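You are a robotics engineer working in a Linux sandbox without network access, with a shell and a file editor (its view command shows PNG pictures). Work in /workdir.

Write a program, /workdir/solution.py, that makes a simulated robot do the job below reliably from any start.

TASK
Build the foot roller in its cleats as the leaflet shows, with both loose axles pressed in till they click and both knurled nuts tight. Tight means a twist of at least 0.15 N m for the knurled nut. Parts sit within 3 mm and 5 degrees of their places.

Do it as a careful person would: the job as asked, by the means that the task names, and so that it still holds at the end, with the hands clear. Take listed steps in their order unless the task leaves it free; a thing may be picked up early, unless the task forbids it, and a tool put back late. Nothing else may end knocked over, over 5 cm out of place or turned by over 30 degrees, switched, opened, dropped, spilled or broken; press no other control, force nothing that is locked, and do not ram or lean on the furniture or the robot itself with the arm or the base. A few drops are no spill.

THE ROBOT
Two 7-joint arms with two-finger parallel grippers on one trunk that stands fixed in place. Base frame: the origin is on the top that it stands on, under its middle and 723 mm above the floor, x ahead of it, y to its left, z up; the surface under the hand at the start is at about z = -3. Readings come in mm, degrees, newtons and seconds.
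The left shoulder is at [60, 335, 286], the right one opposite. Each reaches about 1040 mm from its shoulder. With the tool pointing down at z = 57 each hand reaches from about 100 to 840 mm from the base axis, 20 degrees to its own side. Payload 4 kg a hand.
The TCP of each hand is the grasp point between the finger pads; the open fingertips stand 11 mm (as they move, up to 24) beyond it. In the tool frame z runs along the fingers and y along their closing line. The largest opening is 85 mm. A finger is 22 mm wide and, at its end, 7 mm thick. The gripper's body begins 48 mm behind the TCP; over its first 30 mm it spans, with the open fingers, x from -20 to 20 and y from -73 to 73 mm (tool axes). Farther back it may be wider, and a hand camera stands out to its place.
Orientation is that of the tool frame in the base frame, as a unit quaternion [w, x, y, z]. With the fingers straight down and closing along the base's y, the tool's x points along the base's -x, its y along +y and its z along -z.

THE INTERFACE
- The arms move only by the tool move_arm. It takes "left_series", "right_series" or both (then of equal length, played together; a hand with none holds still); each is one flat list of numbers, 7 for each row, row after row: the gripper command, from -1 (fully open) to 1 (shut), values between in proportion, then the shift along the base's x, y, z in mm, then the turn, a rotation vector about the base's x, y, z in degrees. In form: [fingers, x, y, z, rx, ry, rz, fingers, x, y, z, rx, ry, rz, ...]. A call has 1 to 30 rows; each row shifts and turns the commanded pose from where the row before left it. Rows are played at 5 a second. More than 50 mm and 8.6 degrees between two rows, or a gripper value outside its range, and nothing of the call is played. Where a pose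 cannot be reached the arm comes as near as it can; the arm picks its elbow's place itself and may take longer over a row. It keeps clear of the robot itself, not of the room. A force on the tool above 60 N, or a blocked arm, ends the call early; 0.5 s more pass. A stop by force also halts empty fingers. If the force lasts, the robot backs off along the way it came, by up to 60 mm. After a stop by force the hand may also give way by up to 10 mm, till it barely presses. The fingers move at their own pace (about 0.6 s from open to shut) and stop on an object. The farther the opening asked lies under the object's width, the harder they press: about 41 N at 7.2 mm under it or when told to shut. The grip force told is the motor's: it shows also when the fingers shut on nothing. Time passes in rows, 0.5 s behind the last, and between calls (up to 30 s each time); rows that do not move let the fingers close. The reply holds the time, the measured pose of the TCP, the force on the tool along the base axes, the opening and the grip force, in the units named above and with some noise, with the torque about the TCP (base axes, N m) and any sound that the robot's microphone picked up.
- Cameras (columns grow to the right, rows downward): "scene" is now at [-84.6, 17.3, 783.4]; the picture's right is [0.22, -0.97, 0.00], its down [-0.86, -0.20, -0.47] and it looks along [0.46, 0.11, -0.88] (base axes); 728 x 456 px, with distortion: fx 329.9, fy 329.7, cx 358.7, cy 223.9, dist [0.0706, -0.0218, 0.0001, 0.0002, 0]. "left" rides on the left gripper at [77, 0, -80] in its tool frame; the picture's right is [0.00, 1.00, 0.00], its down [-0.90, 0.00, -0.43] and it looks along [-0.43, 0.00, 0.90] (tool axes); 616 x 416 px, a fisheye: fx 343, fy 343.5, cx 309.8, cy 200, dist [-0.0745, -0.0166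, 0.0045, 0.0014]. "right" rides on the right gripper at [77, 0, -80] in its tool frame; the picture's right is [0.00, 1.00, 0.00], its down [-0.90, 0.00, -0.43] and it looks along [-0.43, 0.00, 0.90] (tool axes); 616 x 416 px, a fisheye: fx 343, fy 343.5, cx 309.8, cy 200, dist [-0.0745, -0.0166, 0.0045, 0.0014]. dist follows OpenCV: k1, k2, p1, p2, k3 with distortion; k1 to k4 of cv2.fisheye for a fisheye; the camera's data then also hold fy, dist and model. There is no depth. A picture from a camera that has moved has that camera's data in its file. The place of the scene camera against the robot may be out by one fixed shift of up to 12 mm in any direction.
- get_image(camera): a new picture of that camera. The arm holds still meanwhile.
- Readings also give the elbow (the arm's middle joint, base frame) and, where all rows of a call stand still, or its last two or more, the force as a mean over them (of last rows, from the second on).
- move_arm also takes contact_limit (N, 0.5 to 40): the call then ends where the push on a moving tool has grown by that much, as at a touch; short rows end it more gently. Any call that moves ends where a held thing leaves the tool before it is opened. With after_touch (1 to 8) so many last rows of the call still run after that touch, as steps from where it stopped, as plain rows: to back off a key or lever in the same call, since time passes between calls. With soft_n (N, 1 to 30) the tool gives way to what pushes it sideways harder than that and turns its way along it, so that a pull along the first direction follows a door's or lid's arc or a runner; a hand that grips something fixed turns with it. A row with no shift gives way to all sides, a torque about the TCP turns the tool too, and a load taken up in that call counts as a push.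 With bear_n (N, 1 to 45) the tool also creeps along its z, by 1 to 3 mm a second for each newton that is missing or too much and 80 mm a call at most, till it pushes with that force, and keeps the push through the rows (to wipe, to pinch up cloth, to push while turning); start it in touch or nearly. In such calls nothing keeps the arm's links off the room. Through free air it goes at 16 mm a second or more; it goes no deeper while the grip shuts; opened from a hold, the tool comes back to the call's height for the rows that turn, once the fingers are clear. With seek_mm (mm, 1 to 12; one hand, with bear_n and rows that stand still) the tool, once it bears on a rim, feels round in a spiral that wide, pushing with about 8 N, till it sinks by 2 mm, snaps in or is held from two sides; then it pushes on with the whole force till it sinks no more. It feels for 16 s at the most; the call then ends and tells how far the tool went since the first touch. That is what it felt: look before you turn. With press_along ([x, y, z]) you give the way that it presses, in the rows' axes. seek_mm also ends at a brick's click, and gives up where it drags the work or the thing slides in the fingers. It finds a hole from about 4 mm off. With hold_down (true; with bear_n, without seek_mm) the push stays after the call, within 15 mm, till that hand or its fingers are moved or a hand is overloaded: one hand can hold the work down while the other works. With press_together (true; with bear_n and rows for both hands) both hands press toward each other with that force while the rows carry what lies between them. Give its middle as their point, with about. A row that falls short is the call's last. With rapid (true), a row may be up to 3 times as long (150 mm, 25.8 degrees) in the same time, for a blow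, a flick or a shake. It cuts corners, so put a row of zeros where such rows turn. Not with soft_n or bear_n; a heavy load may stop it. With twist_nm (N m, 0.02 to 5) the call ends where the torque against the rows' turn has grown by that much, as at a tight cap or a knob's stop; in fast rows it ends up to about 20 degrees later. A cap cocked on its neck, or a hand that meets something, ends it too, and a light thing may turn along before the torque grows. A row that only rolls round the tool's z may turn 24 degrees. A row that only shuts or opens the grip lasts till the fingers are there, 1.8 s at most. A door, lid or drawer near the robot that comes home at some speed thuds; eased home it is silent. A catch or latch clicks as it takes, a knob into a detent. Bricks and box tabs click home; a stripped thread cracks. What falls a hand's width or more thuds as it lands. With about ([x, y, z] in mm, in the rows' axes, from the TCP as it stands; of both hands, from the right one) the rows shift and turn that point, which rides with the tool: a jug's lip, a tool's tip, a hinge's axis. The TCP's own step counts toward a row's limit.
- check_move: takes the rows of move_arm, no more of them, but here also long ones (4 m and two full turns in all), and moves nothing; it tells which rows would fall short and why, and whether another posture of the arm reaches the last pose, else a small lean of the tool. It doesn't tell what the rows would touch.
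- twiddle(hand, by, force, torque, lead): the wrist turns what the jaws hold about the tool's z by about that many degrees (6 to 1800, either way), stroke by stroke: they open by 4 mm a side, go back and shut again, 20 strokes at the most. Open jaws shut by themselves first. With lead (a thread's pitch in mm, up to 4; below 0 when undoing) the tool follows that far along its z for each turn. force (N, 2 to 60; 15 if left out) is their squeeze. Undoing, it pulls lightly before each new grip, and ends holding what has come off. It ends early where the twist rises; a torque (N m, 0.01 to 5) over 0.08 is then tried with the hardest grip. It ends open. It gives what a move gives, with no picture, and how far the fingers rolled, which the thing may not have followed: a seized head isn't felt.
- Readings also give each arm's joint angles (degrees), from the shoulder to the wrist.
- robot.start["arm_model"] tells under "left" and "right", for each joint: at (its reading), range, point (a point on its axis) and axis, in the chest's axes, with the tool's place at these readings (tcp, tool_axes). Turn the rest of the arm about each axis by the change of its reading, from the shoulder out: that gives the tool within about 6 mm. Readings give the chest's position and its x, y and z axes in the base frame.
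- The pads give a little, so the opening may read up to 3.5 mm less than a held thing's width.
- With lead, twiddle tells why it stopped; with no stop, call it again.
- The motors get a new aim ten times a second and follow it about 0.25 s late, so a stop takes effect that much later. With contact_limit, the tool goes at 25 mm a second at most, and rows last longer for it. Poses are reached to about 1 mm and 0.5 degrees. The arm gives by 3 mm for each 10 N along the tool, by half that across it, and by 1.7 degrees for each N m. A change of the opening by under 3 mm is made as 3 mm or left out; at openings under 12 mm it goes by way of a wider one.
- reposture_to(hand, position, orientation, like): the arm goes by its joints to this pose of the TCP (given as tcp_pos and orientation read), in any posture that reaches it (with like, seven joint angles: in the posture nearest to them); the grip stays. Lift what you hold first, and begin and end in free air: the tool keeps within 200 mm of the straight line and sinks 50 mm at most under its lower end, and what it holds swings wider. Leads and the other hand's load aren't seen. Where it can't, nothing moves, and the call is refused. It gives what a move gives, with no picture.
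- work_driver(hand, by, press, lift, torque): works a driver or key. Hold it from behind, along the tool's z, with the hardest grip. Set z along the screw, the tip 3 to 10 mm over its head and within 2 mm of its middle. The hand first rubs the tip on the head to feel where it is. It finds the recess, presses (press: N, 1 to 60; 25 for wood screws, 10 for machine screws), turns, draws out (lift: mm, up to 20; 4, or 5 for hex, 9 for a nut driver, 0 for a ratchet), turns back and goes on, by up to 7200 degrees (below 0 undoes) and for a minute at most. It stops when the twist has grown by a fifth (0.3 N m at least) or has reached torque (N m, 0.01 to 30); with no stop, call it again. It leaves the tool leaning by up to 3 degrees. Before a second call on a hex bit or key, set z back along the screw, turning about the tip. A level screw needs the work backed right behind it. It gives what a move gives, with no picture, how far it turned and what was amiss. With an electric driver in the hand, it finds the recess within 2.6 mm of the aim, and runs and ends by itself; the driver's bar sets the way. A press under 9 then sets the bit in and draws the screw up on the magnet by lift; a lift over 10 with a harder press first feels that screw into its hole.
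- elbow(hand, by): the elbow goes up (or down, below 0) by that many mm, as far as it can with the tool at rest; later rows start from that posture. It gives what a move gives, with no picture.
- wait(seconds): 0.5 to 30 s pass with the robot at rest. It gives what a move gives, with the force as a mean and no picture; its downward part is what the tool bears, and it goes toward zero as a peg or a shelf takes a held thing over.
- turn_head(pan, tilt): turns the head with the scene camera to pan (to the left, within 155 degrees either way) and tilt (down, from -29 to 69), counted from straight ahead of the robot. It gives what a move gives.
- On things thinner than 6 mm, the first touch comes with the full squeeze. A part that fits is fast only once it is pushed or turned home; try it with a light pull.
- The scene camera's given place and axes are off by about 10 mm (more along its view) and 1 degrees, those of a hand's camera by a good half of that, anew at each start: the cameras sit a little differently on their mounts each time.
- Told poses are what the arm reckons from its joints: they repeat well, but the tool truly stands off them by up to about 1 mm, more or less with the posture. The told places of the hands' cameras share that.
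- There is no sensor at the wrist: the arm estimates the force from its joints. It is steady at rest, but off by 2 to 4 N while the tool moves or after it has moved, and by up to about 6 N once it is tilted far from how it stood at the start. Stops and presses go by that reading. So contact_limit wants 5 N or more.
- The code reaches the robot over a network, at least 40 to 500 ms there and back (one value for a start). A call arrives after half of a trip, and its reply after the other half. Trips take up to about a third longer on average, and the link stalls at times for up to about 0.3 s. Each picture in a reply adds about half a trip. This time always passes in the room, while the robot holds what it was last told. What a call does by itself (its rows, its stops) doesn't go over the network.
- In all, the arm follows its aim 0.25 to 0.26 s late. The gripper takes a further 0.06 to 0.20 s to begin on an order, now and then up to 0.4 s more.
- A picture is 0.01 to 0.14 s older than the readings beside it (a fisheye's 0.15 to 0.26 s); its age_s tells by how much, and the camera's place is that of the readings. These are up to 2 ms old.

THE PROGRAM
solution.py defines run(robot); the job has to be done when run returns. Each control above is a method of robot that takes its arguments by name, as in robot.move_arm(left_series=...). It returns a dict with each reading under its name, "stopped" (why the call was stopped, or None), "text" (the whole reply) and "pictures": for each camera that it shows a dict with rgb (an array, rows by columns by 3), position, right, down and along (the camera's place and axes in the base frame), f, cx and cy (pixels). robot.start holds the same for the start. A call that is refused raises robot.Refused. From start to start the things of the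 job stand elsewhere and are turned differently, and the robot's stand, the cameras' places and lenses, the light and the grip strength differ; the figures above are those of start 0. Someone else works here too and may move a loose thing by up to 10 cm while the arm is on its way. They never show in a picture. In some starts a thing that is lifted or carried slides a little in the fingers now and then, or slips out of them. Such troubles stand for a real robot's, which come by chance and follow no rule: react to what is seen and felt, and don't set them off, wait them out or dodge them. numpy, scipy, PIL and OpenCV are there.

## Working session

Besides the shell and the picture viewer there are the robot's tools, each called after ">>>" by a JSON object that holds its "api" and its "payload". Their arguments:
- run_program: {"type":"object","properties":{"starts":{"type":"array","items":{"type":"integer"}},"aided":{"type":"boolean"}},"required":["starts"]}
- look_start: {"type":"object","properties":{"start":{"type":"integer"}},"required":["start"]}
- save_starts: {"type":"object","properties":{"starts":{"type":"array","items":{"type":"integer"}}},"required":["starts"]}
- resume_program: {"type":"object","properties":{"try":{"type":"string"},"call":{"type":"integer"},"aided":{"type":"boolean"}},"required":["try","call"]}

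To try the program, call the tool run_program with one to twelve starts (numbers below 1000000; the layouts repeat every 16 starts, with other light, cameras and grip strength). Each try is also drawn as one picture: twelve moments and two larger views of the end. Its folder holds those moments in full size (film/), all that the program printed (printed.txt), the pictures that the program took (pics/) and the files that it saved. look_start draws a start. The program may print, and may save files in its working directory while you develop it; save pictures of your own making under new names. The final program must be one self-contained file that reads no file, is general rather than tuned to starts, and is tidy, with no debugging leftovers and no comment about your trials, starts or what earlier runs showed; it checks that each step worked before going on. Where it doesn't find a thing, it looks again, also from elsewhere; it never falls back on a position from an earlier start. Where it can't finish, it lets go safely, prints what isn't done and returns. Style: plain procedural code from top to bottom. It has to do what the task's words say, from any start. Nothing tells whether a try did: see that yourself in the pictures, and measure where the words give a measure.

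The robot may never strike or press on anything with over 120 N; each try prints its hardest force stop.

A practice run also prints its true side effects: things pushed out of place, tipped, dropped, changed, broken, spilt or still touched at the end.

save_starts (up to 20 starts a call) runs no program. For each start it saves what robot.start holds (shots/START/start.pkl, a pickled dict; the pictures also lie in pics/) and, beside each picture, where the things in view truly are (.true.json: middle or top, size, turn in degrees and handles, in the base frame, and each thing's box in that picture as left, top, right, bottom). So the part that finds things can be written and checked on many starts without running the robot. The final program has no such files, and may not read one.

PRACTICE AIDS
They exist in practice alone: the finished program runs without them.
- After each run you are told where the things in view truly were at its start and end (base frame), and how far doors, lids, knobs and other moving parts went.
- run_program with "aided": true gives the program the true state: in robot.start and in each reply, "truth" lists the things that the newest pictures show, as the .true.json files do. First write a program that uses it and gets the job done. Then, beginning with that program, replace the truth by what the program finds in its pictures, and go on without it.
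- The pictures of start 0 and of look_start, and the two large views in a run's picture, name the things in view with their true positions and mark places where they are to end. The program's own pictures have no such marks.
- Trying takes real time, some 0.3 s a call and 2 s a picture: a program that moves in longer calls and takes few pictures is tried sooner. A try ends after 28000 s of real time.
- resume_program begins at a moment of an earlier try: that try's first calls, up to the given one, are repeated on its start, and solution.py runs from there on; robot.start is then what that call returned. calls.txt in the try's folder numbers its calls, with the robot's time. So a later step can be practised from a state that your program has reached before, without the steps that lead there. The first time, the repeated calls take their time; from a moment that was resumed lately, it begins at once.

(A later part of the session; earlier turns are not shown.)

```bash
cd /workdir && ls runs | tail -12 && cat dev/conf.json && wc -l src/* && grep -v -E "seen |hues|long cheek" runs/032_start43/log.txt | head -150
```

```text
028_start41
029_start41
030_start41
031_start62
032_start41
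032_start43
032_start44
032_start45
032_start46
032_start47
032_start48
032_start49
{"choices":[{"17":["drop",0,0]},{"17":["aim",2.5,0],"18":["aim",0,-3]},{"16":["aim",3,0],"18":["drop",0,0]},{"0":["aim",0,3],"16":["aim",0,2.5],"17":["aim",-3.5,2]}]}
  124 src/10_head.py
   77 src/20_pictures.py
  456 src/30_motion.py
   43 src/40_mat.py
   98 src/45_calib.py
  355 src/50_parts.py
  130 src/55_survey.py
  309 src/60_grasp.py
  347 src/70_build.py
 1939 total
[0 c0 v0] CHOICE /workdir/runs/032_start43 {'0': ['aim', 0, 3], '16': ['aim', 0, 2.5], '17': ['aim', -3.5, 2]}
[83 c41 v12] mount [ -0.87   4.58 -14.82  -0.1   -0.53  -0.56   0.     0.06   0.    -0.    -0.02] holes [246.17 280.15 296.56 287.67  21.8 ] worst [0.11 0.11 0.12 0.09 0.04 0.08 0.26 0.14 0.15] pitch 50.94 yaw 8.49
[83 c41 v12]    doubt 1.41 [1, 2, 3, 4, 5, 6, 7, 9, 12]
[158 c84 v23] mount [ 0.44 -7.22  2.57 -0.59 -0.27 -0.08 -0.    0.06  0.02 -0.08  0.03] holes [247.   279.93 297.34 287.37  23.62] worst [0.09 0.17 0.17 0.12 0.13 0.03 0.05 0.18] pitch 50.89 yaw 8.41
[158 c84 v23]    doubt 1.59 [13, 14, 15, 16, 17, 19, 20, 23]
[158 c84 v23] scale 0.98 mat [308.34 239.68   7.04] [155.85 420.42] left-right [-0.8   0.26  0.  ]
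[158 c84 v23]    socket 0.83 axle 0.52 4
[158 c84 v23]    socket 0.79 axle 0.47 3
[158 c84 v23]    socket 0.75 axle 0.47 3
[158 c84 v23]    socket 0.83 axle 0.51 4
[158 c84 v23] STEP 0 axle 26.0 -12 real 180
[174 c88 v24]    hover right axle [446.06  41.5   74.12] moved [-0.44 -0.46 -0.  ] match 0.57 grow -0.01 grip 8.45 0.0 [ 0.    0.   26.37] 6.71
[181 c91 v24]    held [-0.48  0.24 26.38] width 11.6 11.75 [-0.3, 1.5, -0.3] 70.2
[189 c94 v24]    MISCHIEF ['aim', 0, 3]
[193 c96 v24]       ! {'stopped': 'stopped in row 9 (right hand): touch'}
[193 c96 v24]    at [ 0.03  0.12 11.79] F [-1.3, 0.4, 1.4] T [-0.2, -0.02, 0.02] w 11.6 g 70.6 j7 -60.6
[196 c97 v24]       ! {'stopped': 'stopped in row 11 (right hand): the force on the tool passed its limit at 90 N (the readings are from after the stop)', 'heard': 'snap', 'stops so far': '1, the hardest at 90 N'}
[196 c97 v24]    at [ 3.03  4.42 -6.61] F [-3.9, -0.9, 3.0] T [-0.3, -0.42, -0.1] w 11.2 g 71.2 j7 -61.0
[198 c98 v24]       ! {'stops so far': '1, the hardest at 90 N'}
[200 c99 v24]       ! {'stops so far': '1, the hardest at 90 N'}
[200 c99 v24]    off the mark [ 0.2  -0.4  -2.71] [0.21 0.25 0.  ]
[201 c100 v24]       ! {'stops so far': '1, the hardest at 90 N'}
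[201 c100 v24] STEP 1 axle -26.0 -12 real 250
[204 c101 v24]       ! {'stops so far': '1, the hardest at 90 N'}
[205 c102 v24]       ! {'stops so far': '1, the hardest at 90 N'}
[205 c103 v25]    hover right axle [456.97 -31.23  74.12] moved [-0.12 -0.63 -0.  ] match 0.58 grow -0.04 grip 8.45 0.0 [ 0.    0.   26.37] 43.2
[207 c104 v25]       ! {'stops so far': '1, the hardest at 90 N'}
[211 c105 v25]       ! {'stops so far': '1, the hardest at 90 N'}
[212 c106 v25]       ! {'stops so far': '1, the hardest at 90 N'}
[212 c106 v25]    held [ 0.12  0.35 26.59] width 11.6 11.75 [-0.5, 0.7, -0.6] 70.7
[214 c107 v25]       ! {'stops so far': '1, the hardest at 90 N'}
[218 c108 v25]       ! {'stops so far': '1, the hardest at 90 N'}
[222 c109 v25]       ! {'stops so far': '1, the hardest at 90 N'}
[223 c110 v25]       ! {'stops so far': '1, the hardest at 90 N'}
[226 c111 v25]       ! {'stops so far': '1, the hardest at 90 N'}
[226 c111 v25]    at [ 0.33 -0.71  1.38] F [-1.6, 1.1, -0.5] T [-0.31, -0.32, 0.18] w 11.6 g 70.8 j7 -64.5
[228 c112 v25]       ! {'heard': 'snap', 'stops so far': '1, the hardest at 90 N'}
[230 c113 v25]       ! {'stops so far': '1, the hardest at 90 N'}
[230 c113 v25]    at [ 1.63  0.89 -7.72] F [0.4, -0.3, 13.7] T [-0.45, -0.01, 0.05] w 11.6 g 70.9 j7 -64.7
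[232 c114 v25]       ! {'stops so far': '1, the hardest at 90 N'}
[234 c115 v25]       ! {'stops so far': '1, the hardest at 90 N'}
[234 c115 v25]    off the mark [-1.8  -1.2  -9.21] [-0.13  0.22 -0.  ]
[235 c116 v25]       ! {'stops so far': '1, the hardest at 90 N'}
[235 c116 v25] STEP 2 fluted 26.0 0.0 real 318
[237 c117 v25]       ! {'stops so far': '1, the hardest at 90 N'}
[239 c118 v25]       ! {'stops so far': '1, the hardest at 90 N'}
[242 c119 v25]       ! {'stops so far': '1, the hardest at 90 N'}
[245 c120 v25]       ! {'stops so far': '1, the hardest at 90 N'}
[247 c121 v25]       ! {'stops so far': '1, the hardest at 90 N'}
[250 c122 v25]       ! {'stops so far': '1, the hardest at 90 N'}
[252 c123 v25]       ! {'stops so far': '1, the hardest at 90 N'}
[252 c124 v26]    hover left fluted [317.32 466.46  20.49] moved [ 0.02 -0.27 -0.  ] match 0.91 grow 0.63 grip 8.45 0.0 [ 0.    0.   19.42] 9.17
[253 c125 v26]       ! {'stops so far': '1, the hardest at 90 N'}
[256 c126 v26]       ! {'stops so far': '1, the hardest at 90 N'}
[257 c127 v26]       ! {'stops so far': '1, the hardest at 90 N'}
[259 c128 v26]       ! {'stops so far': '1, the hardest at 90 N'}
[260 c129 v26]       ! {'stops so far': '1, the hardest at 90 N'}
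[260 c129 v26] TROUBLE the fingers did not get the fluted
[263 c130 v26]       ! {'stops so far': '1, the hardest at 90 N'}
[264 c131 v26]       ! {'stops so far': '1, the hardest at 90 N'}
[267 c133 v27]       ! {'stops so far': '1, the hardest at 90 N'}
[268 c134 v27]       ! {'stops so far': '1, the hardest at 90 N'}
[273 c136 v28]       ! {'stops so far': '1, the hardest at 90 N'}
[274 c137 v28]       ! {'stops so far': '1, the hardest at 90 N'}
[278 c139 v29]       ! {'stops so far': '1, the hardest at 90 N'}
[279 c140 v29]       ! {'stops so far': '1, the hardest at 90 N'}
[281 c142 v30]       ! {'stops so far': '1, the hardest at 90 N'}
[282 c143 v30]       ! {'stops so far': '1, the hardest at 90 N'}
[285 c145 v31]       ! {'stops so far': '1, the hardest at 90 N'}
[286 c146 v31]       ! {'stops so far': '1, the hardest at 90 N'}
[290 c148 v32]       ! {'stops so far': '1, the hardest at 90 N'}
[293 c149 v32]       ! {'stops so far': '1, the hardest at 90 N'}
[296 c150 v32]       ! {'stops so far': '1, the hardest at 90 N'}
[297 c151 v32]       ! {'stops so far': '1, the hardest at 90 N'}
[299 c152 v32]       ! {'stops so far': '1, the hardest at 90 N'}
[302 c154 v33]       ! {'stops so far': '1, the hardest at 90 N'}
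[303 c155 v33]       ! {'stops so far': '1, the hardest at 90 N'}
[306 c157 v34]       ! {'stops so far': '1, the hardest at 90 N'}
[307 c158 v34]       ! {'stops so far': '1, the hardest at 90 N'}
[309 c160 v35]       ! {'stops so far': '1, the hardest at 90 N'}
[310 c161 v35]       ! {'stops so far': '1, the hardest at 90 N'}
[313 c163 v36]       ! {'stops so far': '1, the hardest at 90 N'}
[314 c164 v36]       ! {'stops so far': '1, the hardest at 90 N'}
[316 c166 v37]       ! {'stops so far': '1, the hardest at 90 N'}
[317 c167 v37]       ! {'stops so far': '1, the hardest at 90 N'}
[326 c169 v38]       ! {'stops so far': '1, the hardest at 90 N'}
[330 c170 v38]       ! {'stops so far': '1, the hardest at 90 N'}
[331 c171 v38]       ! {'stops so far': '1, the hardest at 90 N'}
[335 c172 v38]       ! {'stops so far': '1, the hardest at 90 N'}
[336 c173 v38]       ! {'stops so far': '1, the hardest at 90 N'}
[340 c174 v38]       ! {'stops so far': '1, the hardest at 90 N'}
[341 c175 v38]       ! {'stops so far': '1, the hardest at 90 N'}
[341 c176 v39]    hover left fluted [319.03 536.54  20.47] moved [ 0.23 -0.27 -0.  ] match 0.83 grow 0.64 grip 8.45 0.0 [ 0.    0.   19.42] 9.14
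[343 c177 v39]       ! {'stops so far': '1, the hardest at 90 N'}
[345 c178 v39]       ! {'stops so far': '1, the hardest at 90 N'}
[347 c179 v39]       ! {'stops so far': '1, the hardest at 90 N'}
[347 c179 v39]    held [ 0.12  0.08 19.43] width 35.2 33.29 [2.6, 1.4, -0.4] 70.4
[348 c180 v39]       ! {'stops so far': '1, the hardest at 90 N'}
[353 c181 v39]       ! {'stops so far': '1, the hardest at 90 N'}
[355 c182 v39]       ! {'stops so far': '1, the hardest at 90 N'}
[361 c183 v39]       ! {'stops so far': '1, the hardest at 90 N'}
[361 c183 v39]    at [-0.02 -0.05 47.14] F [2.0, 0.4, 2.0] T [-0.1, 0.24, 0.09] w 35.2 g 69.7 j7 -22.6
[362 c184 v39]       ! {'stops so far': '1, the hardest at 90 N'}
[364 c185 v39]       ! {'stops so far': '1, the hardest at 90 N'}
[364 c185 v39] STEP 3 fluted -26.0 0.0 real 460
[368 c186 v39]       ! {'stops so far': '1, the hardest at 90 N'}
[369 c187 v39]       ! {'stops so far': '1, the hardest at 90 N'}
[372 c189 v40]       ! {'stops so far': '1, the hardest at 90 N'}
[372 c190 v40]       ! {'stops so far': '1, the hardest at 90 N'}
[375 c192 v41]       ! {'stops so far': '1, the hardest at 90 N'}
[376 c193 v41]       ! {'stops so far': '1, the hardest at 90 N'}
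[378 c195 v42]       ! {'stops so far': '1, the hardest at 90 N'}
[379 c196 v42]       ! {'stops so far': '1, the hardest at 90 N'}
[379 c197 v43]    near fluted [428.4  596.77  13.82] [0.58 0.09 0.81] 0.69 -> fluted [428.08 596.55  12.66] [0.43 0.06 0.9 ] 0.79 [40, 41, 42, 43] 
[383 c198 v43]       ! {'stops so far': '1, the hardest at 90 N'}
[384 c199 v43]       ! {'stops so far': '1, the hardest at 90 N'}
[393 c201 v44]       ! {'stops so far': '1, the hardest at 90 N'}
[401 c202 v44]       ! {'stops so far': '1, the hardest at 90 N'}
[434 c203 v44]       ! {'stops so far': '1, the hardest at 90 N'}
[435 c204 v44]       ! {'stops so far': '1, the hardest at 90 N'}
[437 c206 v45]       ! {'stops so far': '1, the hardest at 90 N'}
[438 c207 v45]       ! {'stops so far': '1, the hardest at 90 N'}
[440 c209 v46]       ! {'stops so far': '1, the hardest at 90 N'}
[441 c210 v46]       ! {'stops so far': '1, the hardest at 90 N'}
[441 c211 v47]    near fluted [198.99 682.2   10.11] [-0.29  0.96  0.  ] 0.77 -> fluted [199.15 681.55  10.08] [-0.28  0.96  0.  ] 0.93 [44, 45, 46, 47] 
[441 c211 v47]    shift fluted tilt 0.0 to [382.5  197.93  33.5 ] 15.0
[443 c212 v47]       ! {'stops so far': '1, the hardest at 90 N'}
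[448 c213 v47]       ! {'stops so far': '1, the hardest at 90 N'}
[450 c214 v47]       ! {'stops so far': '1, the hardest at 90 N'}
[450 c215 v48]    hover left fluted [190.14 465.21  20.43] moved [ 0.12  0.06 -0.  ] match 0.86 grow 0.53 grip 38.45 15.0 [ 0.   0.  13.7] 1.53
[451 c216 v48]       ! {'stops so far': '1, the hardest at 90 N'}
[454 c217 v48]       ! {'stops so far': '1, the hardest at 90 N'}
[455 c218 v48]       ! {'stops so far': '1, the hardest at 90 N'}
[455 c218 v48]    held [ 0.1  -0.06 13.73] width 35.2 33.29 [0.0, 0.4, 2.0] 70.7
[457 c219 v48]       ! {'stops so far': '1, the hardest at 90 N'}
[462 c220 v48]       ! {'stops so far': '1, the hardest at 90 N'}
[464 c221 v48]       ! {'stops so far': '1, the hardest at 90 N'}
[468 c222 v48]       ! {'stops so far': '1, the hardest at 90 N'}
[469 c223 v48]       ! {'stops so far': '1, the hardest at 90 N'}
[471 c224 v48]       ! {'stops so far': '1, the hardest at 90 N'}
[472 c225 v48]       ! {'stops so far': '1, the hardest at 90 N'}
[475 c226 v48]       ! {'stops so far': '1, the hardest at 90 N'}
[477 c227 v48]       ! {'stops so far': '1, the hardest at 90 N'}
[480 c228 v48]       ! {'stops so far': '1, the hardest at 90 N'}
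[482 c229 v48]       ! {'stops so far': '1, the hardest at 90 N'}
[484 c230 v48]       ! {'stops so far': '1, the hardest at 90 N'}
[484 c231 v49]    hover right fluted [379.66 198.78  20.26] moved [ 0.57 -0.38 -0.  ] match 0.91 grow 0.48 grip 8.45 0.0 [ 0.    0.   19.42] 8.94
[486 c232 v49]       ! {'stops so far': '1, the hardest at 90 N'}
[488 c233 v49]       ! {'stops so far': '1, the hardest at 90 N'}
[490 c234 v49]       ! {'stops so far': '1, the hardest at 90 N'}
```

```bash
cd /workdir && cat src/10_head* src/30_motion* src/60_grasp*
```

```text
"""Builds the foot roller in its cleats, in the order of the leaflet.

Lengths are in mm and angles in degrees, in the base frame unless told otherwise.
"""
from itertools import chain, islice
from types import SimpleNamespace as Record

import cv2
import numpy as np
from scipy import ndimage
from scipy.optimize import least_squares
from scipy.spatial.transform import Rotation

UP = np.array([0.0, 0.0, 1.0])

# The robot.
SIDE = {"left": 1, "right": -1}
OTHER = {"left": "right", "right": "left"}
UPPER_ARM, FOREARM, HAND = 420.8, 314.3, 309.5
FULL_OPENING = 85.2
PALM = 47.0  # how far the gripper's body begins behind the TCP
GIVE = 0.5  # how far the arm's aim lies beyond the tool for each newton that it presses with
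CAMERA_PLACE = np.array([77.0, 0.0, -80.0])  # in the tool frame

# The kit's proportions. The real sizes are these times job.scale, which is measured.
SIZES = {"fluted": (34, 27), "grooved": (35.4, 36), "nut": (26.7, 20), "axle": (12, 137),
         "cheek": (216, 48, 16)}
BORES = {"fluted": 14.5, "grooved": 14, "cheek": 13}
# By how much the ends of the round parts narrow, and over what length.
TAPERS = {"fluted": (1.5, 3), "grooved": (1, 1.5), "nut": (1, 1), "axle": (1.7, 5)}
ROW = np.array([-1.5, -0.5, 0.5, 1.5]) * 52  # the axles' places along a cheek
CLEATS = np.array([(152, 68, 20), (238, 40, 20)])  # boxes round the two pairs, half sunk in the mat
SOCKET = np.array([15.6, 26])  # radius and height of the blocks that the loose axles stand in
MAT_THICKNESS, HOLE_DEPTH = 14, 12
AXLE_HEIGHT, STUD_HEIGHT = 125, 134  # the ends of the loose and of the fixed axles, over the base cheek
THREAD_PITCH = 1.25
STROKE = 288.0  # how far the wrist turns a nut in one grip, where it has room
TIGHT = 0.25  # N m; well over what is asked for, since the arm only estimates the twist
ONE_WAY_UP = ("axle", "nut")
GRIP_DEPTH = {"axle": 65, "fluted": 17, "grooved": 19, "cheek": 12, "nut": 12}
OFF_MIDDLE = {"axle": (0, 40, -40), "cheek": (0, 45, -45, 70, -70, 92, -92)}  # where else to hold them
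ATTEMPTS = 8  # at each step
CELL = 2.0  # the mesh of the maps that parts are sought in

# What the program has found out so far; run() fills it.
job = Record()


class Trouble(Exception):
    """A step did not work."""


# ------------------------------------------------------------------ geometry

def unit(v):
    v = np.asarray(v, float)
    return v / np.maximum(np.linalg.norm(v, axis=-1, keepdims=True), 1e-12)


def length(v):
    return np.linalg.norm(v, axis=-1)


def wrap(angle, period=360.0):
    return (angle + period / 2) % period - period / 2


def heading(v):
    return np.degrees(np.arctan2(v[1], v[0]))


def angle_between(a, b):
    return np.degrees(np.arccos(np.clip(unit(a) @ unit(b), -1, 1)))


def about_z(angle):
    c, s = np.cos(np.radians(angle)), np.sin(np.radians(angle))
    return np.array([[c, -s, 0], [s, c, 0], [0, 0, 1]])


def about_y(angle):
    c, s = np.cos(np.radians(angle)), np.sin(np.radians(angle))
    return np.array([[c, 0, s], [0, 1, 0], [-s, 0, c]])


def turn_matrix(vector):
    return Rotation.from_rotvec(vector, degrees=True).as_matrix()


def turn_vector(matrix):
    return Rotation.from_matrix(matrix).as_rotvec(degrees=True)


def tool_axes(yaw, pitch=0.0):
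    """Fingers down, then pitched about the closing line; pitch above 0 lowers the camera."""
    return about_z(yaw) @ about_y(180 - pitch)


def across(axis):
    """Two unit vectors square to the axis and to each other."""
    first = unit(np.cross(axis, np.eye(3)[np.argmin(np.abs(axis))]))
    return first, np.cross(axis, first)


def ring(axis, count):
    """Unit vectors spread evenly round the axis."""
    first, second = across(axis)
    angles = np.arange(count) * 2 * np.pi / count
    return np.outer(np.cos(angles), first) + np.outer(np.sin(angles), second)


def grid(xs, ys, z=0.0):
    x, y = np.meshgrid(xs, ys, indexing="ij")
    return np.stack([x, y, np.full(x.shape, float(z))], axis=-1)


def from_frame(frame, points):
    return frame.centre + np.asarray(points, float) @ frame.axes.T


def to_frame(frame, points):
    return (np.asarray(points, float) - frame.centre) @ frame.axes


# ------------------------------------------------------------------ room to move

def box(centre, axes, half):
    return Record(centre=np.asarray(centre, float), axes=axes, half=np.asarray(half, float), kind=None)


def cylinder(centre, axis, radius, height):
    """Like a box, but half holds two numbers: the radius and half the height."""
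    return box(centre, np.column_stack([*across(axis), axis]), [radius, height / 2])


def post(foot, radius, height):
    return cylinder(np.asarray(foot) + UP * height / 2, UP, radius, height)


def distance(solid, points):
    """How far the points lie outside a box or cylinder; below 0 inside it."""
    local = np.abs(to_frame(solid, points))
    if len(solid.half) == 2:
        local = np.stack([length(local[..., :2]), local[..., 2]], axis=-1)
    beyond = local - solid.half
    return length(np.maximum(beyond, 0)) + np.minimum(beyond.max(axis=-1), 0)


def gap(balls, solids):
    """The least room between balls (rows of x, y, z, radius) and solids."""
    return min((np.min(distance(s, balls[:, :3]) - balls[:, 3]) for s in solids), default=1e3)


def fingertips(opening):
    """How far the fingertips stand beyond the TCP; they swing on links of 57 mm."""
    return np.sqrt(57**2 - (opening / 2 - 5.5) ** 2) - 32.7


def finger_balls(pose, opening):
    """Balls that fill out the fingers as they go from this opening to 14 mm less."""
    inner, tip = opening / 2, fingertips(max(opening - 14, 0))
    outline = [(inner + 3.5, tip - 3, 3.5, 8), (inner + 6.5, tip - 11, 6.5, 6),
               (inner + 6.5, tip - 20, 6.5, 6), (inner + 6.5, tip - 30, 6.5, 6),
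               (inner + 8, tip - 46, 8, 8), (inner + 22, tip - 49, 9, 8),
               (inner / 2 + 46, -48, 10, 8), (64, -72, 10, 9), (25, -60, 14, 8)]
    balls = np.array([(x * wide, side * y, z, radius) for y, z, radius, wide in outline
                      for x in (-1, 0, 1) for side in (-1, 1)])
    return np.column_stack([from_frame(pose, balls[:, :3]), balls[:, 3]])


def body_balls(pose):
    """Balls that fill out the gripper's body, its camera and the wrist behind them."""
    balls = np.array([(0, 0, -72, 25), (0, 0, -105, 40), (0, 0, -140, 40), (-42, 0, -95, 21),
                      (-42, 0, -118, 21), (84, 0, -100, 23), (55, 0, -112, 12),
                      (60, 25, -155, 32), (60, -25, -155, 32), (0, 0, -185, 44),
                      (0, 0, -230, 44), (0, 0, -270, 48)], float)
    return np.column_stack([from_frame(pose, balls[:, :3]), balls[:, 3]])


def part_balls(part):
    """Balls that fill out a part."""
    if part.kind == "cheek":
        radius = part.half[2]
        local = grid(np.linspace(-1, 1, 16), [-1, 0, 1]).reshape(-1, 3) * (part.half - radius)
    else:
        radius = 5.0
        local = np.vstack([(part.half[0] - radius) * ring(UP, 8) + level * (part.half[1] - radius) * UP
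                           for level in np.linspace(-1, 1, 2 + int(part.half[1] / 7))])
    return np.column_stack([from_frame(part, local), np.full(len(local), radius)])


def carried(pose, held):
    """The part that is held so in the tool frame, in the base frame."""
    return Record(**{**vars(held), "centre": from_frame(pose, held.centre), "axes": pose.axes @ held.axes})


def in_hand(pose, part):
    """The part in the tool frame."""
    return Record(**{**vars(part), "centre": to_frame(pose, part.centre), "axes": pose.axes.T @ part.axes})


def shoulder(hand):
    return np.array([60.0, 330.0 * SIDE[hand], 285.8])


def arm_pose(hand, joints):
    """The tool's pose at these joint angles, with balls that fill out upper arm and forearm."""
    side = SIDE[hand]
    axes = about_z(-side * joints[0]) @ about_y(joints[1])
    elbow = shoulder(hand) + UPPER_ARM * axes[:, 2]
    axes = axes @ about_z(side * joints[2]) @ about_y(joints[3])
    wrist = elbow + FOREARM * axes[:, 2]
    axes = axes @ about_z(side * joints[4]) @ about_y(joints[5]) @ about_z(side * joints[6] + 180)
    line = np.vstack([np.linspace(shoulder(hand), elbow, 8)[2:], np.linspace(elbow, wrist, 6)])
    return Record(centre=wrist + HAND * axes[:, 2], axes=axes,
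                  balls=np.column_stack([line, np.full(len(line), 56.0)]))


def posture(hand, pose):
    """Joint angles that reach the pose with the elbow on top, clear of their limits, or None."""
    reach = pose.centre - HAND * pose.axes[:, 2] - shoulder(hand)
    cosine = (reach @ reach - UPPER_ARM**2 - FOREARM**2) / (2 * UPPER_ARM * FOREARM)
    bend = np.degrees(np.arccos(np.clip(cosine, -1, 1)))
    if not 18 < bend < 141 or length(reach[:2]) < 110 or abs(heading(reach)) > 110:
        return None
    lean = angle_between(reach, UP) - heading([UPPER_ARM + FOREARM * cosine,
                                               FOREARM * np.sqrt(1 - cosine**2)])
    rest = (about_z(heading(reach)) @ about_y(lean + bend)).T @ pose.axes @ about_z(180)
    swivel = wrap(heading(rest[:, 2]), 180)
    rest = about_z(-swivel) @ rest
    nod = heading([rest[2, 2], rest[0, 2]])
    roll = heading((about_y(-nod) @ rest)[:, 0])
    if abs(nod) > 112 or abs(roll) > 165 or (abs(nod) < 14 and abs(swivel) > 12):
        return None
    side = SIDE[hand]
    return np.array([-side * heading(reach), lean, 0, bend, side * swivel, nod, side * roll])


def fixtures(hand):
    """The walls round the table, the leaflet, and the stands of the head and of the other arm."""
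    mat = job.mat
    deep, wide = mat.half
    walls = [box(from_frame(mat, [0, side * (wide + 305), 0]), mat.axes, [2000, 100, 2000]) for side in (-1, 1)]
    walls.append(box(from_frame(mat, [deep + 310, 0, 0]), mat.axes, [100, 2000, 2000]))
    return walls + [job.leaflet, post([15, 0, 0], 70, 300), post([-110, 0, 0], 110, 850),
                    post(shoulder(OTHER[hand]) * [1, 1, 0], 52, 400)]


def surroundings(hand):
    """The fixtures and the other arm."""
    other = arm_pose(OTHER[hand], joints_of(OTHER[hand]))
    line = [*other.balls[[0, 5, 11], :3], other.centre + 25 * other.axes[:, 2]]
    return fixtures(hand) + [cylinder((start + end) / 2, unit(end - start), radius, length(end - start) + 50)
                             for start, end, radius in zip(line, line[1:], (56, 56, 90))]


def arm_room(hand, joints, around):
    """The least room that arm and gripper's body have to the surroundings."""
    pose = arm_pose(hand, joints)
    body = body_balls(pose)
    return min(gap(np.vstack([pose.balls, body]), around),
               gap(body, [post(shoulder(hand) * [1, 1, 0], 52, 340)]))


def hand_room(hand, pose, solids):
    """The least room that the gripper, and what it carries, has to the solids."""
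    balls = [finger_balls(pose, width(hand)), body_balls(pose)]
    if job.held[hand] is not None:
        balls.append(part_balls(carried(pose, job.held[hand])))
    return gap(np.vstack(balls), solids)


def mat_solid():
    return box(job.mat.centre - 50 * UP, job.mat.axes, [*job.mat.half, 50])


def others_than(part):
    return [other for other in job.parts if other.identity is not part.identity]


def obstacles(but=None):
    """The table, the mat and all that stands on them."""
    solids = [box([400, 0, job.table - 100], np.eye(3), [3000, 3000, 100]), mat_solid(), job.leaflet]
    solids += [post(shoulder(hand) * [1, 1, 0], 50, 340) for hand in SIDE]
    return solids + job.fixed + job.sockets + (job.parts if but is None else others_than(but))


# ------------------------------------------------------------------ moving

def tool(hand):
    w, x, y, z = job.now[hand + "_orientation"]
    return Record(centre=np.array(job.now[hand + "_tcp_pos"], float),
                  axes=Rotation.from_quat([x, y, z, w]).as_matrix())


def joints_of(hand):
    return np.array(job.now[hand + "_joint angles"], float)


def width(hand):
    return job.now[hand + "_grip_width"]


def shifted(pose, by):
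    return Record(centre=pose.centre + by, axes=pose.axes)


def turned(pose, angle):
    return Record(centre=pose.centre, axes=about_z(angle) @ pose.axes)


def at_height(pose, z):
    return shifted(pose, UP * (z - pose.centre[2]))


def note(reply):
    job.now = reply
    job.heard += str(reply.get("heard") or "")
    if "left the tool" in (reply["stopped"] or ""):
        job.held = dict.fromkeys(SIDE)
    log(reply)  # DEV
    return reply


def play(hand, rows, **options):
    """Plays rows of shift and turn with the present grip. Returns why it stopped early, or None."""
    grip = 1 - 2 * job.opening[hand] / FULL_OPENING
    for first in range(0, len(rows), 30):
        series = [float(number) for row in rows[first:first + 30] for number in (grip, *row)]
        stopped = note(job.robot.move_arm(**{hand + "_series": series}, **options))["stopped"]
        if stopped:
            return stopped
    return None


def move(hand, goal, step=45.0, rest=0, **options):
    """Goes straight to the goal, easing in and out. Returns why it stopped early, or None."""
    start = job.aim[hand]
    way = np.concatenate([goal.centre - start.centre, turn_vector(goal.axes @ start.axes.T)])
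    need = max(length(way[:3]) / step, length(way[3:]) / 8.0)
    shares = np.ones(max(int(np.ceil(need)), 1))
    if need > 0.4 and step > 10:
        shares = np.array([0.4, *np.ones(max(int(np.ceil(need - 1.2)), 0)), 0.6, 0.2])
    stopped = play(hand, np.outer([*shares / shares.sum(), *[0] * rest], way), **options)
    if stopped and "contact_limit" in options:
        job.aim[hand] = shifted(goal, unit(way[:3]) * (unit(way[:3]) @ (tool(hand).centre - goal.centre)))
    else:
        job.aim[hand] = tool(hand) if stopped else goal
    return stopped


def press(hand, force, rows, **options):
    """Presses straight down with this force for so many rows, and eases off again."""
    stopped = move(hand, job.aim[hand], rest=rows, bear_n=force, **options)
    if not stopped:
        job.aim[hand] = shifted(tool(hand), -GIVE * job.now[hand + "_wrist_force"][2] * UP)
        move(hand, tool(hand), 8)


def go(hand, goal):
    """A straight move through free air, made good once if it ends off the mark."""
    for tolerance in (1.6, 6):
        stopped = move(hand, goal)
        if stopped:
            raise Trouble(f"the {hand} hand was stopped ({stopped})")
        here = tool(hand)
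        if max(length(here.centre - goal.centre), 2 * length(turn_vector(here.axes.T @ goal.axes))) < tolerance:
            return
        say("   off the mark", here.centre - goal.centre, turn_vector(here.axes.T @ goal.axes))  # DEV
        job.aim[hand] = here
    raise Trouble(f"the {hand} hand does not get where it was sent")


def set_fingers(hand, opening):
    job.opening[hand] = min(opening, FULL_OPENING)
    move(hand, job.aim[hand], rest=1)
    return width(hand)


def reposture(hand, pose, joints):
    """Goes by the joints to the pose, in the given posture. False if the robot refuses."""
< truncated lines 382-573 >
...picture from the first of the poses that the hand can get to, or None."""
    for pose in poses:
        if reaches(hand, pose) and hand_room(hand, pose, obstacles()) > 15 and gets_to(hand, pose):
            move(hand, pose)
            return look(hand)
    return None




# ------------------------------------------------------------------ planning a grip

def grip_pose(part, axes, offset):
    """The tool's pose that has the part's middle at this offset from the TCP."""
    return Record(centre=part.centre - axes @ offset, axes=axes)


def top_offset(part):
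    """Where the middle of an upright part lies in the tool frame when it is held for fitting."""
    return UP * (fingertips(2 * part.half[-2]) - GRIP_DEPTH[part.kind] + part.half[-1])


def has_failed(hand, pose):
    return any(grip.hand == hand and length(grip.pose.centre - pose.centre) < 20
               and length(turn_vector(grip.pose.axes.T @ pose.axes)) < 20 for grip in job.failed)


def make_grip(hand, part, axes, offset, breadth):
    """A grip that is come down on from above. Its room is below 0 if that cannot be."""
    pose, closing = grip_pose(part, axes, offset), axes[:, 1]
    way_up = unit(UP - closing[2] * closing) * (90 if part.kind == "axle" and tilt_of(part) < 45 else 55)
    grip = Record(hand=hand, part=part, pose=pose, over=shifted(pose, way_up), offset=offset,
                  breadth=breadth, opening=breadth + 14, room=-1.0)
    if reaches(hand, pose) and reaches(hand, grip.over) and not has_failed(hand, pose):
        balls = np.vstack([finger_balls(pose, grip.opening), body_balls(pose)])
        solids = obstacles(part) + fixtures(hand)
        grip.room = min(gap(balls + [*share * way_up, 0], solids) - margin
                        for share, margin in ((0, 0), (0.5, 0), (1, 9)))
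    return grip


def top_grip(hands, part):
    """The best grip from which one of the hands can fit the part as it stands, or None."""
    home = tool_axes(job.mat.yaw + 180)
    if part.kind == "cheek":
        choices = [part.axes @ tool_axes(yaw) for yaw in (0, 180)]
    elif tilt_of(part) < 8 and (part.axes[2, 2] > 0 or part.kind not in ONE_WAY_UP):
        choices = [about_z(turn) @ home for turn in range(-180, 180, 15)]
    else:
        return None
    grips = [make_grip(hand, part, axes, top_offset(part), 2 * part.half[-2])
             for hand in hands for axes in choices]
    return max((grip for grip in grips if grip.room > 1), default=None,
               key=lambda grip: (min(grip.room, 6) - length(turn_vector(grip.pose.axes.T @ home)) / 45
                                 - 3 * job.parked[grip.hand]))


def deepest_grip(hand, part, yaw, pitches, depths, breadth, off_middle):
    """The deepest grip in which the fingertips end less than these depths under the part's middle.

    Of the two pitches and depths, the first are for taking the part, the second for setting it down.
    """
    tips, slants, axes = fingertips(breadth), np.radians(pitches), tool_axes(yaw, pitches[0])
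    for ahead in np.arange(tips - 17, tips - 2.5, 1.5):
        for aside in (0, 2, -2, 4, -4) + (6, -6, 8, -8) * (part.kind in OFF_MIDDLE):
            lowest = (tips - ahead) * np.cos(slants) + 11 * np.abs(np.sin(slants)) - aside * np.sin(slants)
            if (lowest < depths).all():
                offset = np.array([aside, 0, ahead]) - off_middle @ axes
                grip = make_grip(hand, part, axes, offset, breadth)
                if grip.room > 1.5:
                    return Record(**vars(grip), then=pitches[1])
    return None


def ways_to_turn(part, lie):
    """The tool's yaw, its pitch for taking the part and for setting it down, and the breadth gripped.

    Between the two pitches the part turns about the closing line, till its top is at the angle
    lie from upright: 0, 90 or 180.
    """
    if part.kind == "cheek":
        return [(heading(part.axes[:, 0]) + turn, pitch, pitch, 2 * part.half[1])
                for turn in (0, 180) for pitch in range(-40, 41, 10)]
    radius, half = part.half
    axis = part.axes[:, 2]
    yaws = job.mat.yaw + np.arange(0, 360, 30) if tilt_of(part) < 8 else heading(axis) + np.array([0, 180])
    ways = []
    for yaw in yaws:
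        for down in [-axis] if part.kind in ONE_WAY_UP else [axis, -axis]:
            along = heading([-down[2], down @ about_z(yaw)[:, 0]])
            for goal in {wrap(lie), wrap(-lie)}:
                ways += [(yaw, pitch, wrap(pitch - along + goal), 2 * radius) for pitch in range(-65, 50, 5)]
        if lie == 90 and tilt_of(part) > 80 and part.kind != "axle":
            ways += [(yaw + 90, pitch, pitch, 2 * half) for pitch in range(-60, 50, 15)]
    return [way for way in ways if -66 < way[2] < 48]


def turning_grips(hand, part, lie):
    """Grips by which the hand can put the part down with this lie, easiest first."""
    ways = ways_to_turn(part, lie)
    ways.sort(key=lambda way: max(abs(way[1]), abs(way[2])) + abs(wrap(way[0] - 180)) / 30)
    for along in OFF_MIDDLE.get(part.kind, sorted({0, round(8 * part.axes[2, 2])}, key=abs)):
        off_middle = along * part.axes[:, 0 if part.kind == "cheek" else 2]
        point = part.centre + off_middle
        ground = ground_level(point + 15 * ring(UP, 8)).min()
        depths = (point[2] - ground - 0.5, part.half[0 if lie == 90 else -1] - 0.5)
        for yaw, pitch, then, breadth in ways:
            if reaches(hand, Record(centre=point + 12 * UP, axes=tool_axes(yaw, pitch))):
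                grip = deepest_grip(hand, part, yaw, (pitch, then), depths, breadth, off_middle)
                if grip is not None:
                    yield grip


def free_spots(part, lie):
    """Places on the mat with room round them, those on the part's way to the cleats first.

    An axle stands only in a socket.
    """
    others = others_than(part)
    if part.kind == "axle" and lie == 0:
        return [socket.centre - socket.half[1] * UP for socket in job.sockets
                if clear_of(others, socket.centre, 3)]
    deep, wide = job.mat.half - max(40, part.half[1] + 5)
    spots = from_frame(job.mat, grid(np.arange(-deep, deep, 30), np.arange(-wide, wide, 30))).reshape(-1, 3)
    room = np.min([distance(solid, spots + 8 * UP) for solid in job.fixed + job.sockets + others], axis=0)
    cost = length(spots - part.centre) + 0.8 * length(spots - job.base.centre) - 6 * np.minimum(room, 70)
    return [spots[i] for i in np.argsort(cost) if room[i] > 34]


def serves(hand, spot):
    """Whether the hand can come straight down on a part that stands at this spot."""
    return all(reaches(hand, Record(centre=spot + up * UP, axes=tool_axes(job.mat.yaw + 180)))
               for up in (25, 120))


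def landings(grip, spots, lie):
    """Grips at which the part can be let go again on these spots, those with the least swing first."""
    held = in_hand(grip.pose, grip.part)
    start = posture(grip.hand, grip.pose)
    for spot in spots:
        options = []
        for yaw in job.mat.yaw + np.arange(0, 360, 30):
            axes = tool_axes(yaw, grip.then)
            put = carried(Record(centre=spot, axes=axes), held)
            put.centre = spot + UP * put.half[0 if lie == 90 else -1]
            joints = posture(grip.hand, grip_pose(put, axes, grip.offset))
            if joints is not None:
                options.append((np.abs(joints - start) @ [1, 1, 1, 1, 1, 1, 0.5], axes, put))
        beside = [solid for solid in obstacles(grip.part)[2:] if distance(solid, spot) > 1]
        for _, axes, put in sorted(options, key=lambda option: option[0]):
            release = make_grip(grip.hand, put, axes, grip.offset, grip.breadth)
            if release.room > 0 and gap(part_balls(put), beside) > 9:
                yield release
                if lie != 90 and put.kind != "cheek":
                    break


def shifts(part, lie, hands):
    """Grips and landings that put the part down with this lie, within reach of one of the hands."""
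    spots = free_spots(part, lie)
    for hand in sorted(SIDE, key=lambda hand: length(part.centre - shoulder(hand))):
        shared = list(islice((spot for spot in spots if serves(hand, spot)
                              and any(serves(taker, spot) for taker in hands)), 40))
        for grip in islice(turning_grips(hand, part, lie), 4):
            for release in islice(landings(grip, shared, lie), 15 if lie == 90 else 6):
                yield grip, release


def plan_shift(part, hands, below=270):
    """A grip and a landing that leave the part standing ready for one of the hands, or None.

    If need be the part first goes on its side, or a nut on its head, where it can be turned further.
    """
    for lie in range(0, min(below, {"cheek": 90, "nut": 270}.get(part.kind, 180)), 90):
        for grip, release in shifts(part, lie, SIDE if lie else hands):
            if plan_shift(release.part, hands, lie) if lie else top_grip(hands, release.part):
                return grip, release
    return None


# ------------------------------------------------------------------ taking a part

def look_closely(grip):
    """Goes to just above the grip. Returns its part as the hand's camera has it from there."""
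    part = grip.part
    if width(grip.hand) > grip.opening + 3:
        set_fingers(grip.hand, grip.opening)
    travel(grip.hand, grip.over)
    set_fingers(grip.hand, grip.opening)
    _DEV.tag = "hover " + part.kind  # DEV
    view = mark_work(look(grip.hand))
    if np.mean(in_the_open(view, outline(view, part)[0])) < (0.2 if part.kind in OFF_MIDDLE else 0.5):
        say("   blind", part.kind)  # DEV
        return part
    seen = fit_part(part, [view], (6, 4, 3, 2, 1.5))
    say("   hover", grip.hand, part.kind, seen.centre, "moved", seen.centre - part.centre, "match", seen.match, "grow", getattr(seen, "grow", 0), "grip", heading(grip.pose.axes[:, 0]), angle_between(grip.pose.axes[:, 0], UP) - 90, grip.offset, grip.room)  # DEV
    if seen.match < 0.25:
        raise Trouble(f"the {part.kind} is not where it was")
    if part.kind == "nut" and part.axes[2, 2] > 0.99 and hole_at_top([view], seen):
        flip(seen)
    return seen


def feel(hand, goal, step, slack):
    """Feels the way to the goal. Returns how far short of it something is met.

    A touch more than slack short of the goal may be an error of the arm's estimate, and is tried again.
    """
    way = unit(goal.centre - job.aim[hand].centre)
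    for _ in range(2):
        stopped = move(hand, goal, step, contact_limit=8.5)
        short = (goal.centre - tool(hand).centre) @ way if stopped else 0.0
        if short < slack or "left the tool" in stopped:
            break
    return short


def take(grip):
    """Grips the part and lifts it. False if a close look shows that it lies the other way round."""
    hand, part = grip.hand, grip.part
    job.failed.append(grip)
    seen = look_closely(grip)
    if seen.axes[:, 2] @ part.axes[:, 2] < 0:
        flip(part)
        return False
    turn = about_z(turn_vector(seen.axes @ part.axes.T)[2] if part.kind == "cheek" or tilt_of(part) > 8 else 0)
    pose = Record(centre=seen.centre + turn @ (grip.pose.centre - part.centre), axes=turn @ grip.pose.axes)
    way_up = unit(grip.over.centre - grip.pose.centre)
    go(hand, shifted(pose, grip.over.centre - grip.pose.centre - 20 * way_up))
    short = feel(hand, pose, 45, 2.5)
    if short:
        go(hand, shifted(pose, (short + 1.5) * way_up))
    if short > 2.5 or abs(set_fingers(hand, 0) - grip.breadth) > 4.5:
        set_fingers(hand, grip.opening)
        go(hand, shifted(pose, grip.over.centre - grip.pose.centre))
        raise Trouble(f"the fingers did not get the {part.kind}")
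    held = in_hand(tool(hand), seen)
    say("   held", held.centre, "width", width(hand), grip.breadth, job.now[hand + "_wrist_force"], job.now[hand + "_finger_force"])  # DEV
    held.centre[1] = 0
    held.source = Record(hand=hand, part=seen, pose=job.aim[hand], over=shifted(job.aim[hand], 55 * UP),
                         offset=grip.offset, breadth=grip.breadth, then=angle_between(pose.axes[:, 0], UP) - 90)
    job.held[hand] = held
    job.parts = others_than(part)
    job.failed.pop()
    go(hand, held.source.over)
    return True


def holds(hand):
    return job.held[hand] is not None and width(hand) > 1.2 * job.held[hand].half.min()


def lower(hand, goal, step=4.0, slack=np.inf):
    """Feels the way down to the goal with a part. Returns how far above it something is met."""
    short = feel(hand, goal, step, slack)
    if not holds(hand):
        raise Trouble("the part has slipped out of the fingers")
    return short


def seek(hand, force, reach):
    """Feels round for the hole or peg under the held part, and pushes the part on with this force."""
    press(hand, force, 4, seek_mm=reach, press_along=[0, 0, -1])


def let_go(hand, z):
    """Opens the fingers and draws them straight up to the height z."""
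    if job.opening[hand] == 0:
        set_fingers(hand, width(hand) + 14)
    job.held[hand] = None
    go(hand, at_height(job.aim[hand], z))


def set_down(release):
    """Sets what the hand holds down, on the ground or into its socket, and lets go of it."""
    hand, held = release.hand, job.held[release.hand]
    job.failed.append(release)
    travel(hand, release.over)
    job.failed.pop()
    upright = tilt_of(carried(release.pose, held)) < 8
    short = lower(hand, shifted(release.pose, 0.7 * UP), slack=8)
    for reach in (5, 10):
        if held.kind == "axle" and upright and short > 15:
            seek(hand, 10, reach)
            short = tool(hand).centre[2] - release.pose.centre[2]
            say("   socket", tool(hand).centre - release.pose.centre)  # DEV
    part = settled(carried(tool(hand), held))
    job.parts.append(part)
    let_go(hand, release.over.centre[2])
    rise(hand, part.centre[2] + part.half[-1] * upright + 45)


def fetch(kind, hands):
    """Gets a part of this kind into one of the hands, held from above. Returns that hand."""
    for _ in range(12):
        parts = sorted((part for part in job.parts if part.kind == kind),
                       key=lambda part: length(part.centre - job.base.centre))
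        grip = next(filter(None, (top_grip(hands, part) for part in parts)), None)
        doubtful = [part for part in (parts if grip is None else [grip.part]) if part.doubtful]
        for part in doubtful:
            inspect(part)
        if doubtful:
            continue
        if grip is not None:
            if take(grip):
                return grip.hand
            continue
        grip, release = next(filter(None, (plan_shift(part, hands) for part in parts)), (None, None))
        if grip is not None:
            say("   shift", kind, "tilt", tilt_of(grip.part), "to", release.pose.centre, grip.then)  # DEV
            if take(grip):
                set_down(release)
        elif job.failed:
            job.failed.clear()
        else:
            break
    raise Trouble(f"no {kind} is to be had")
```

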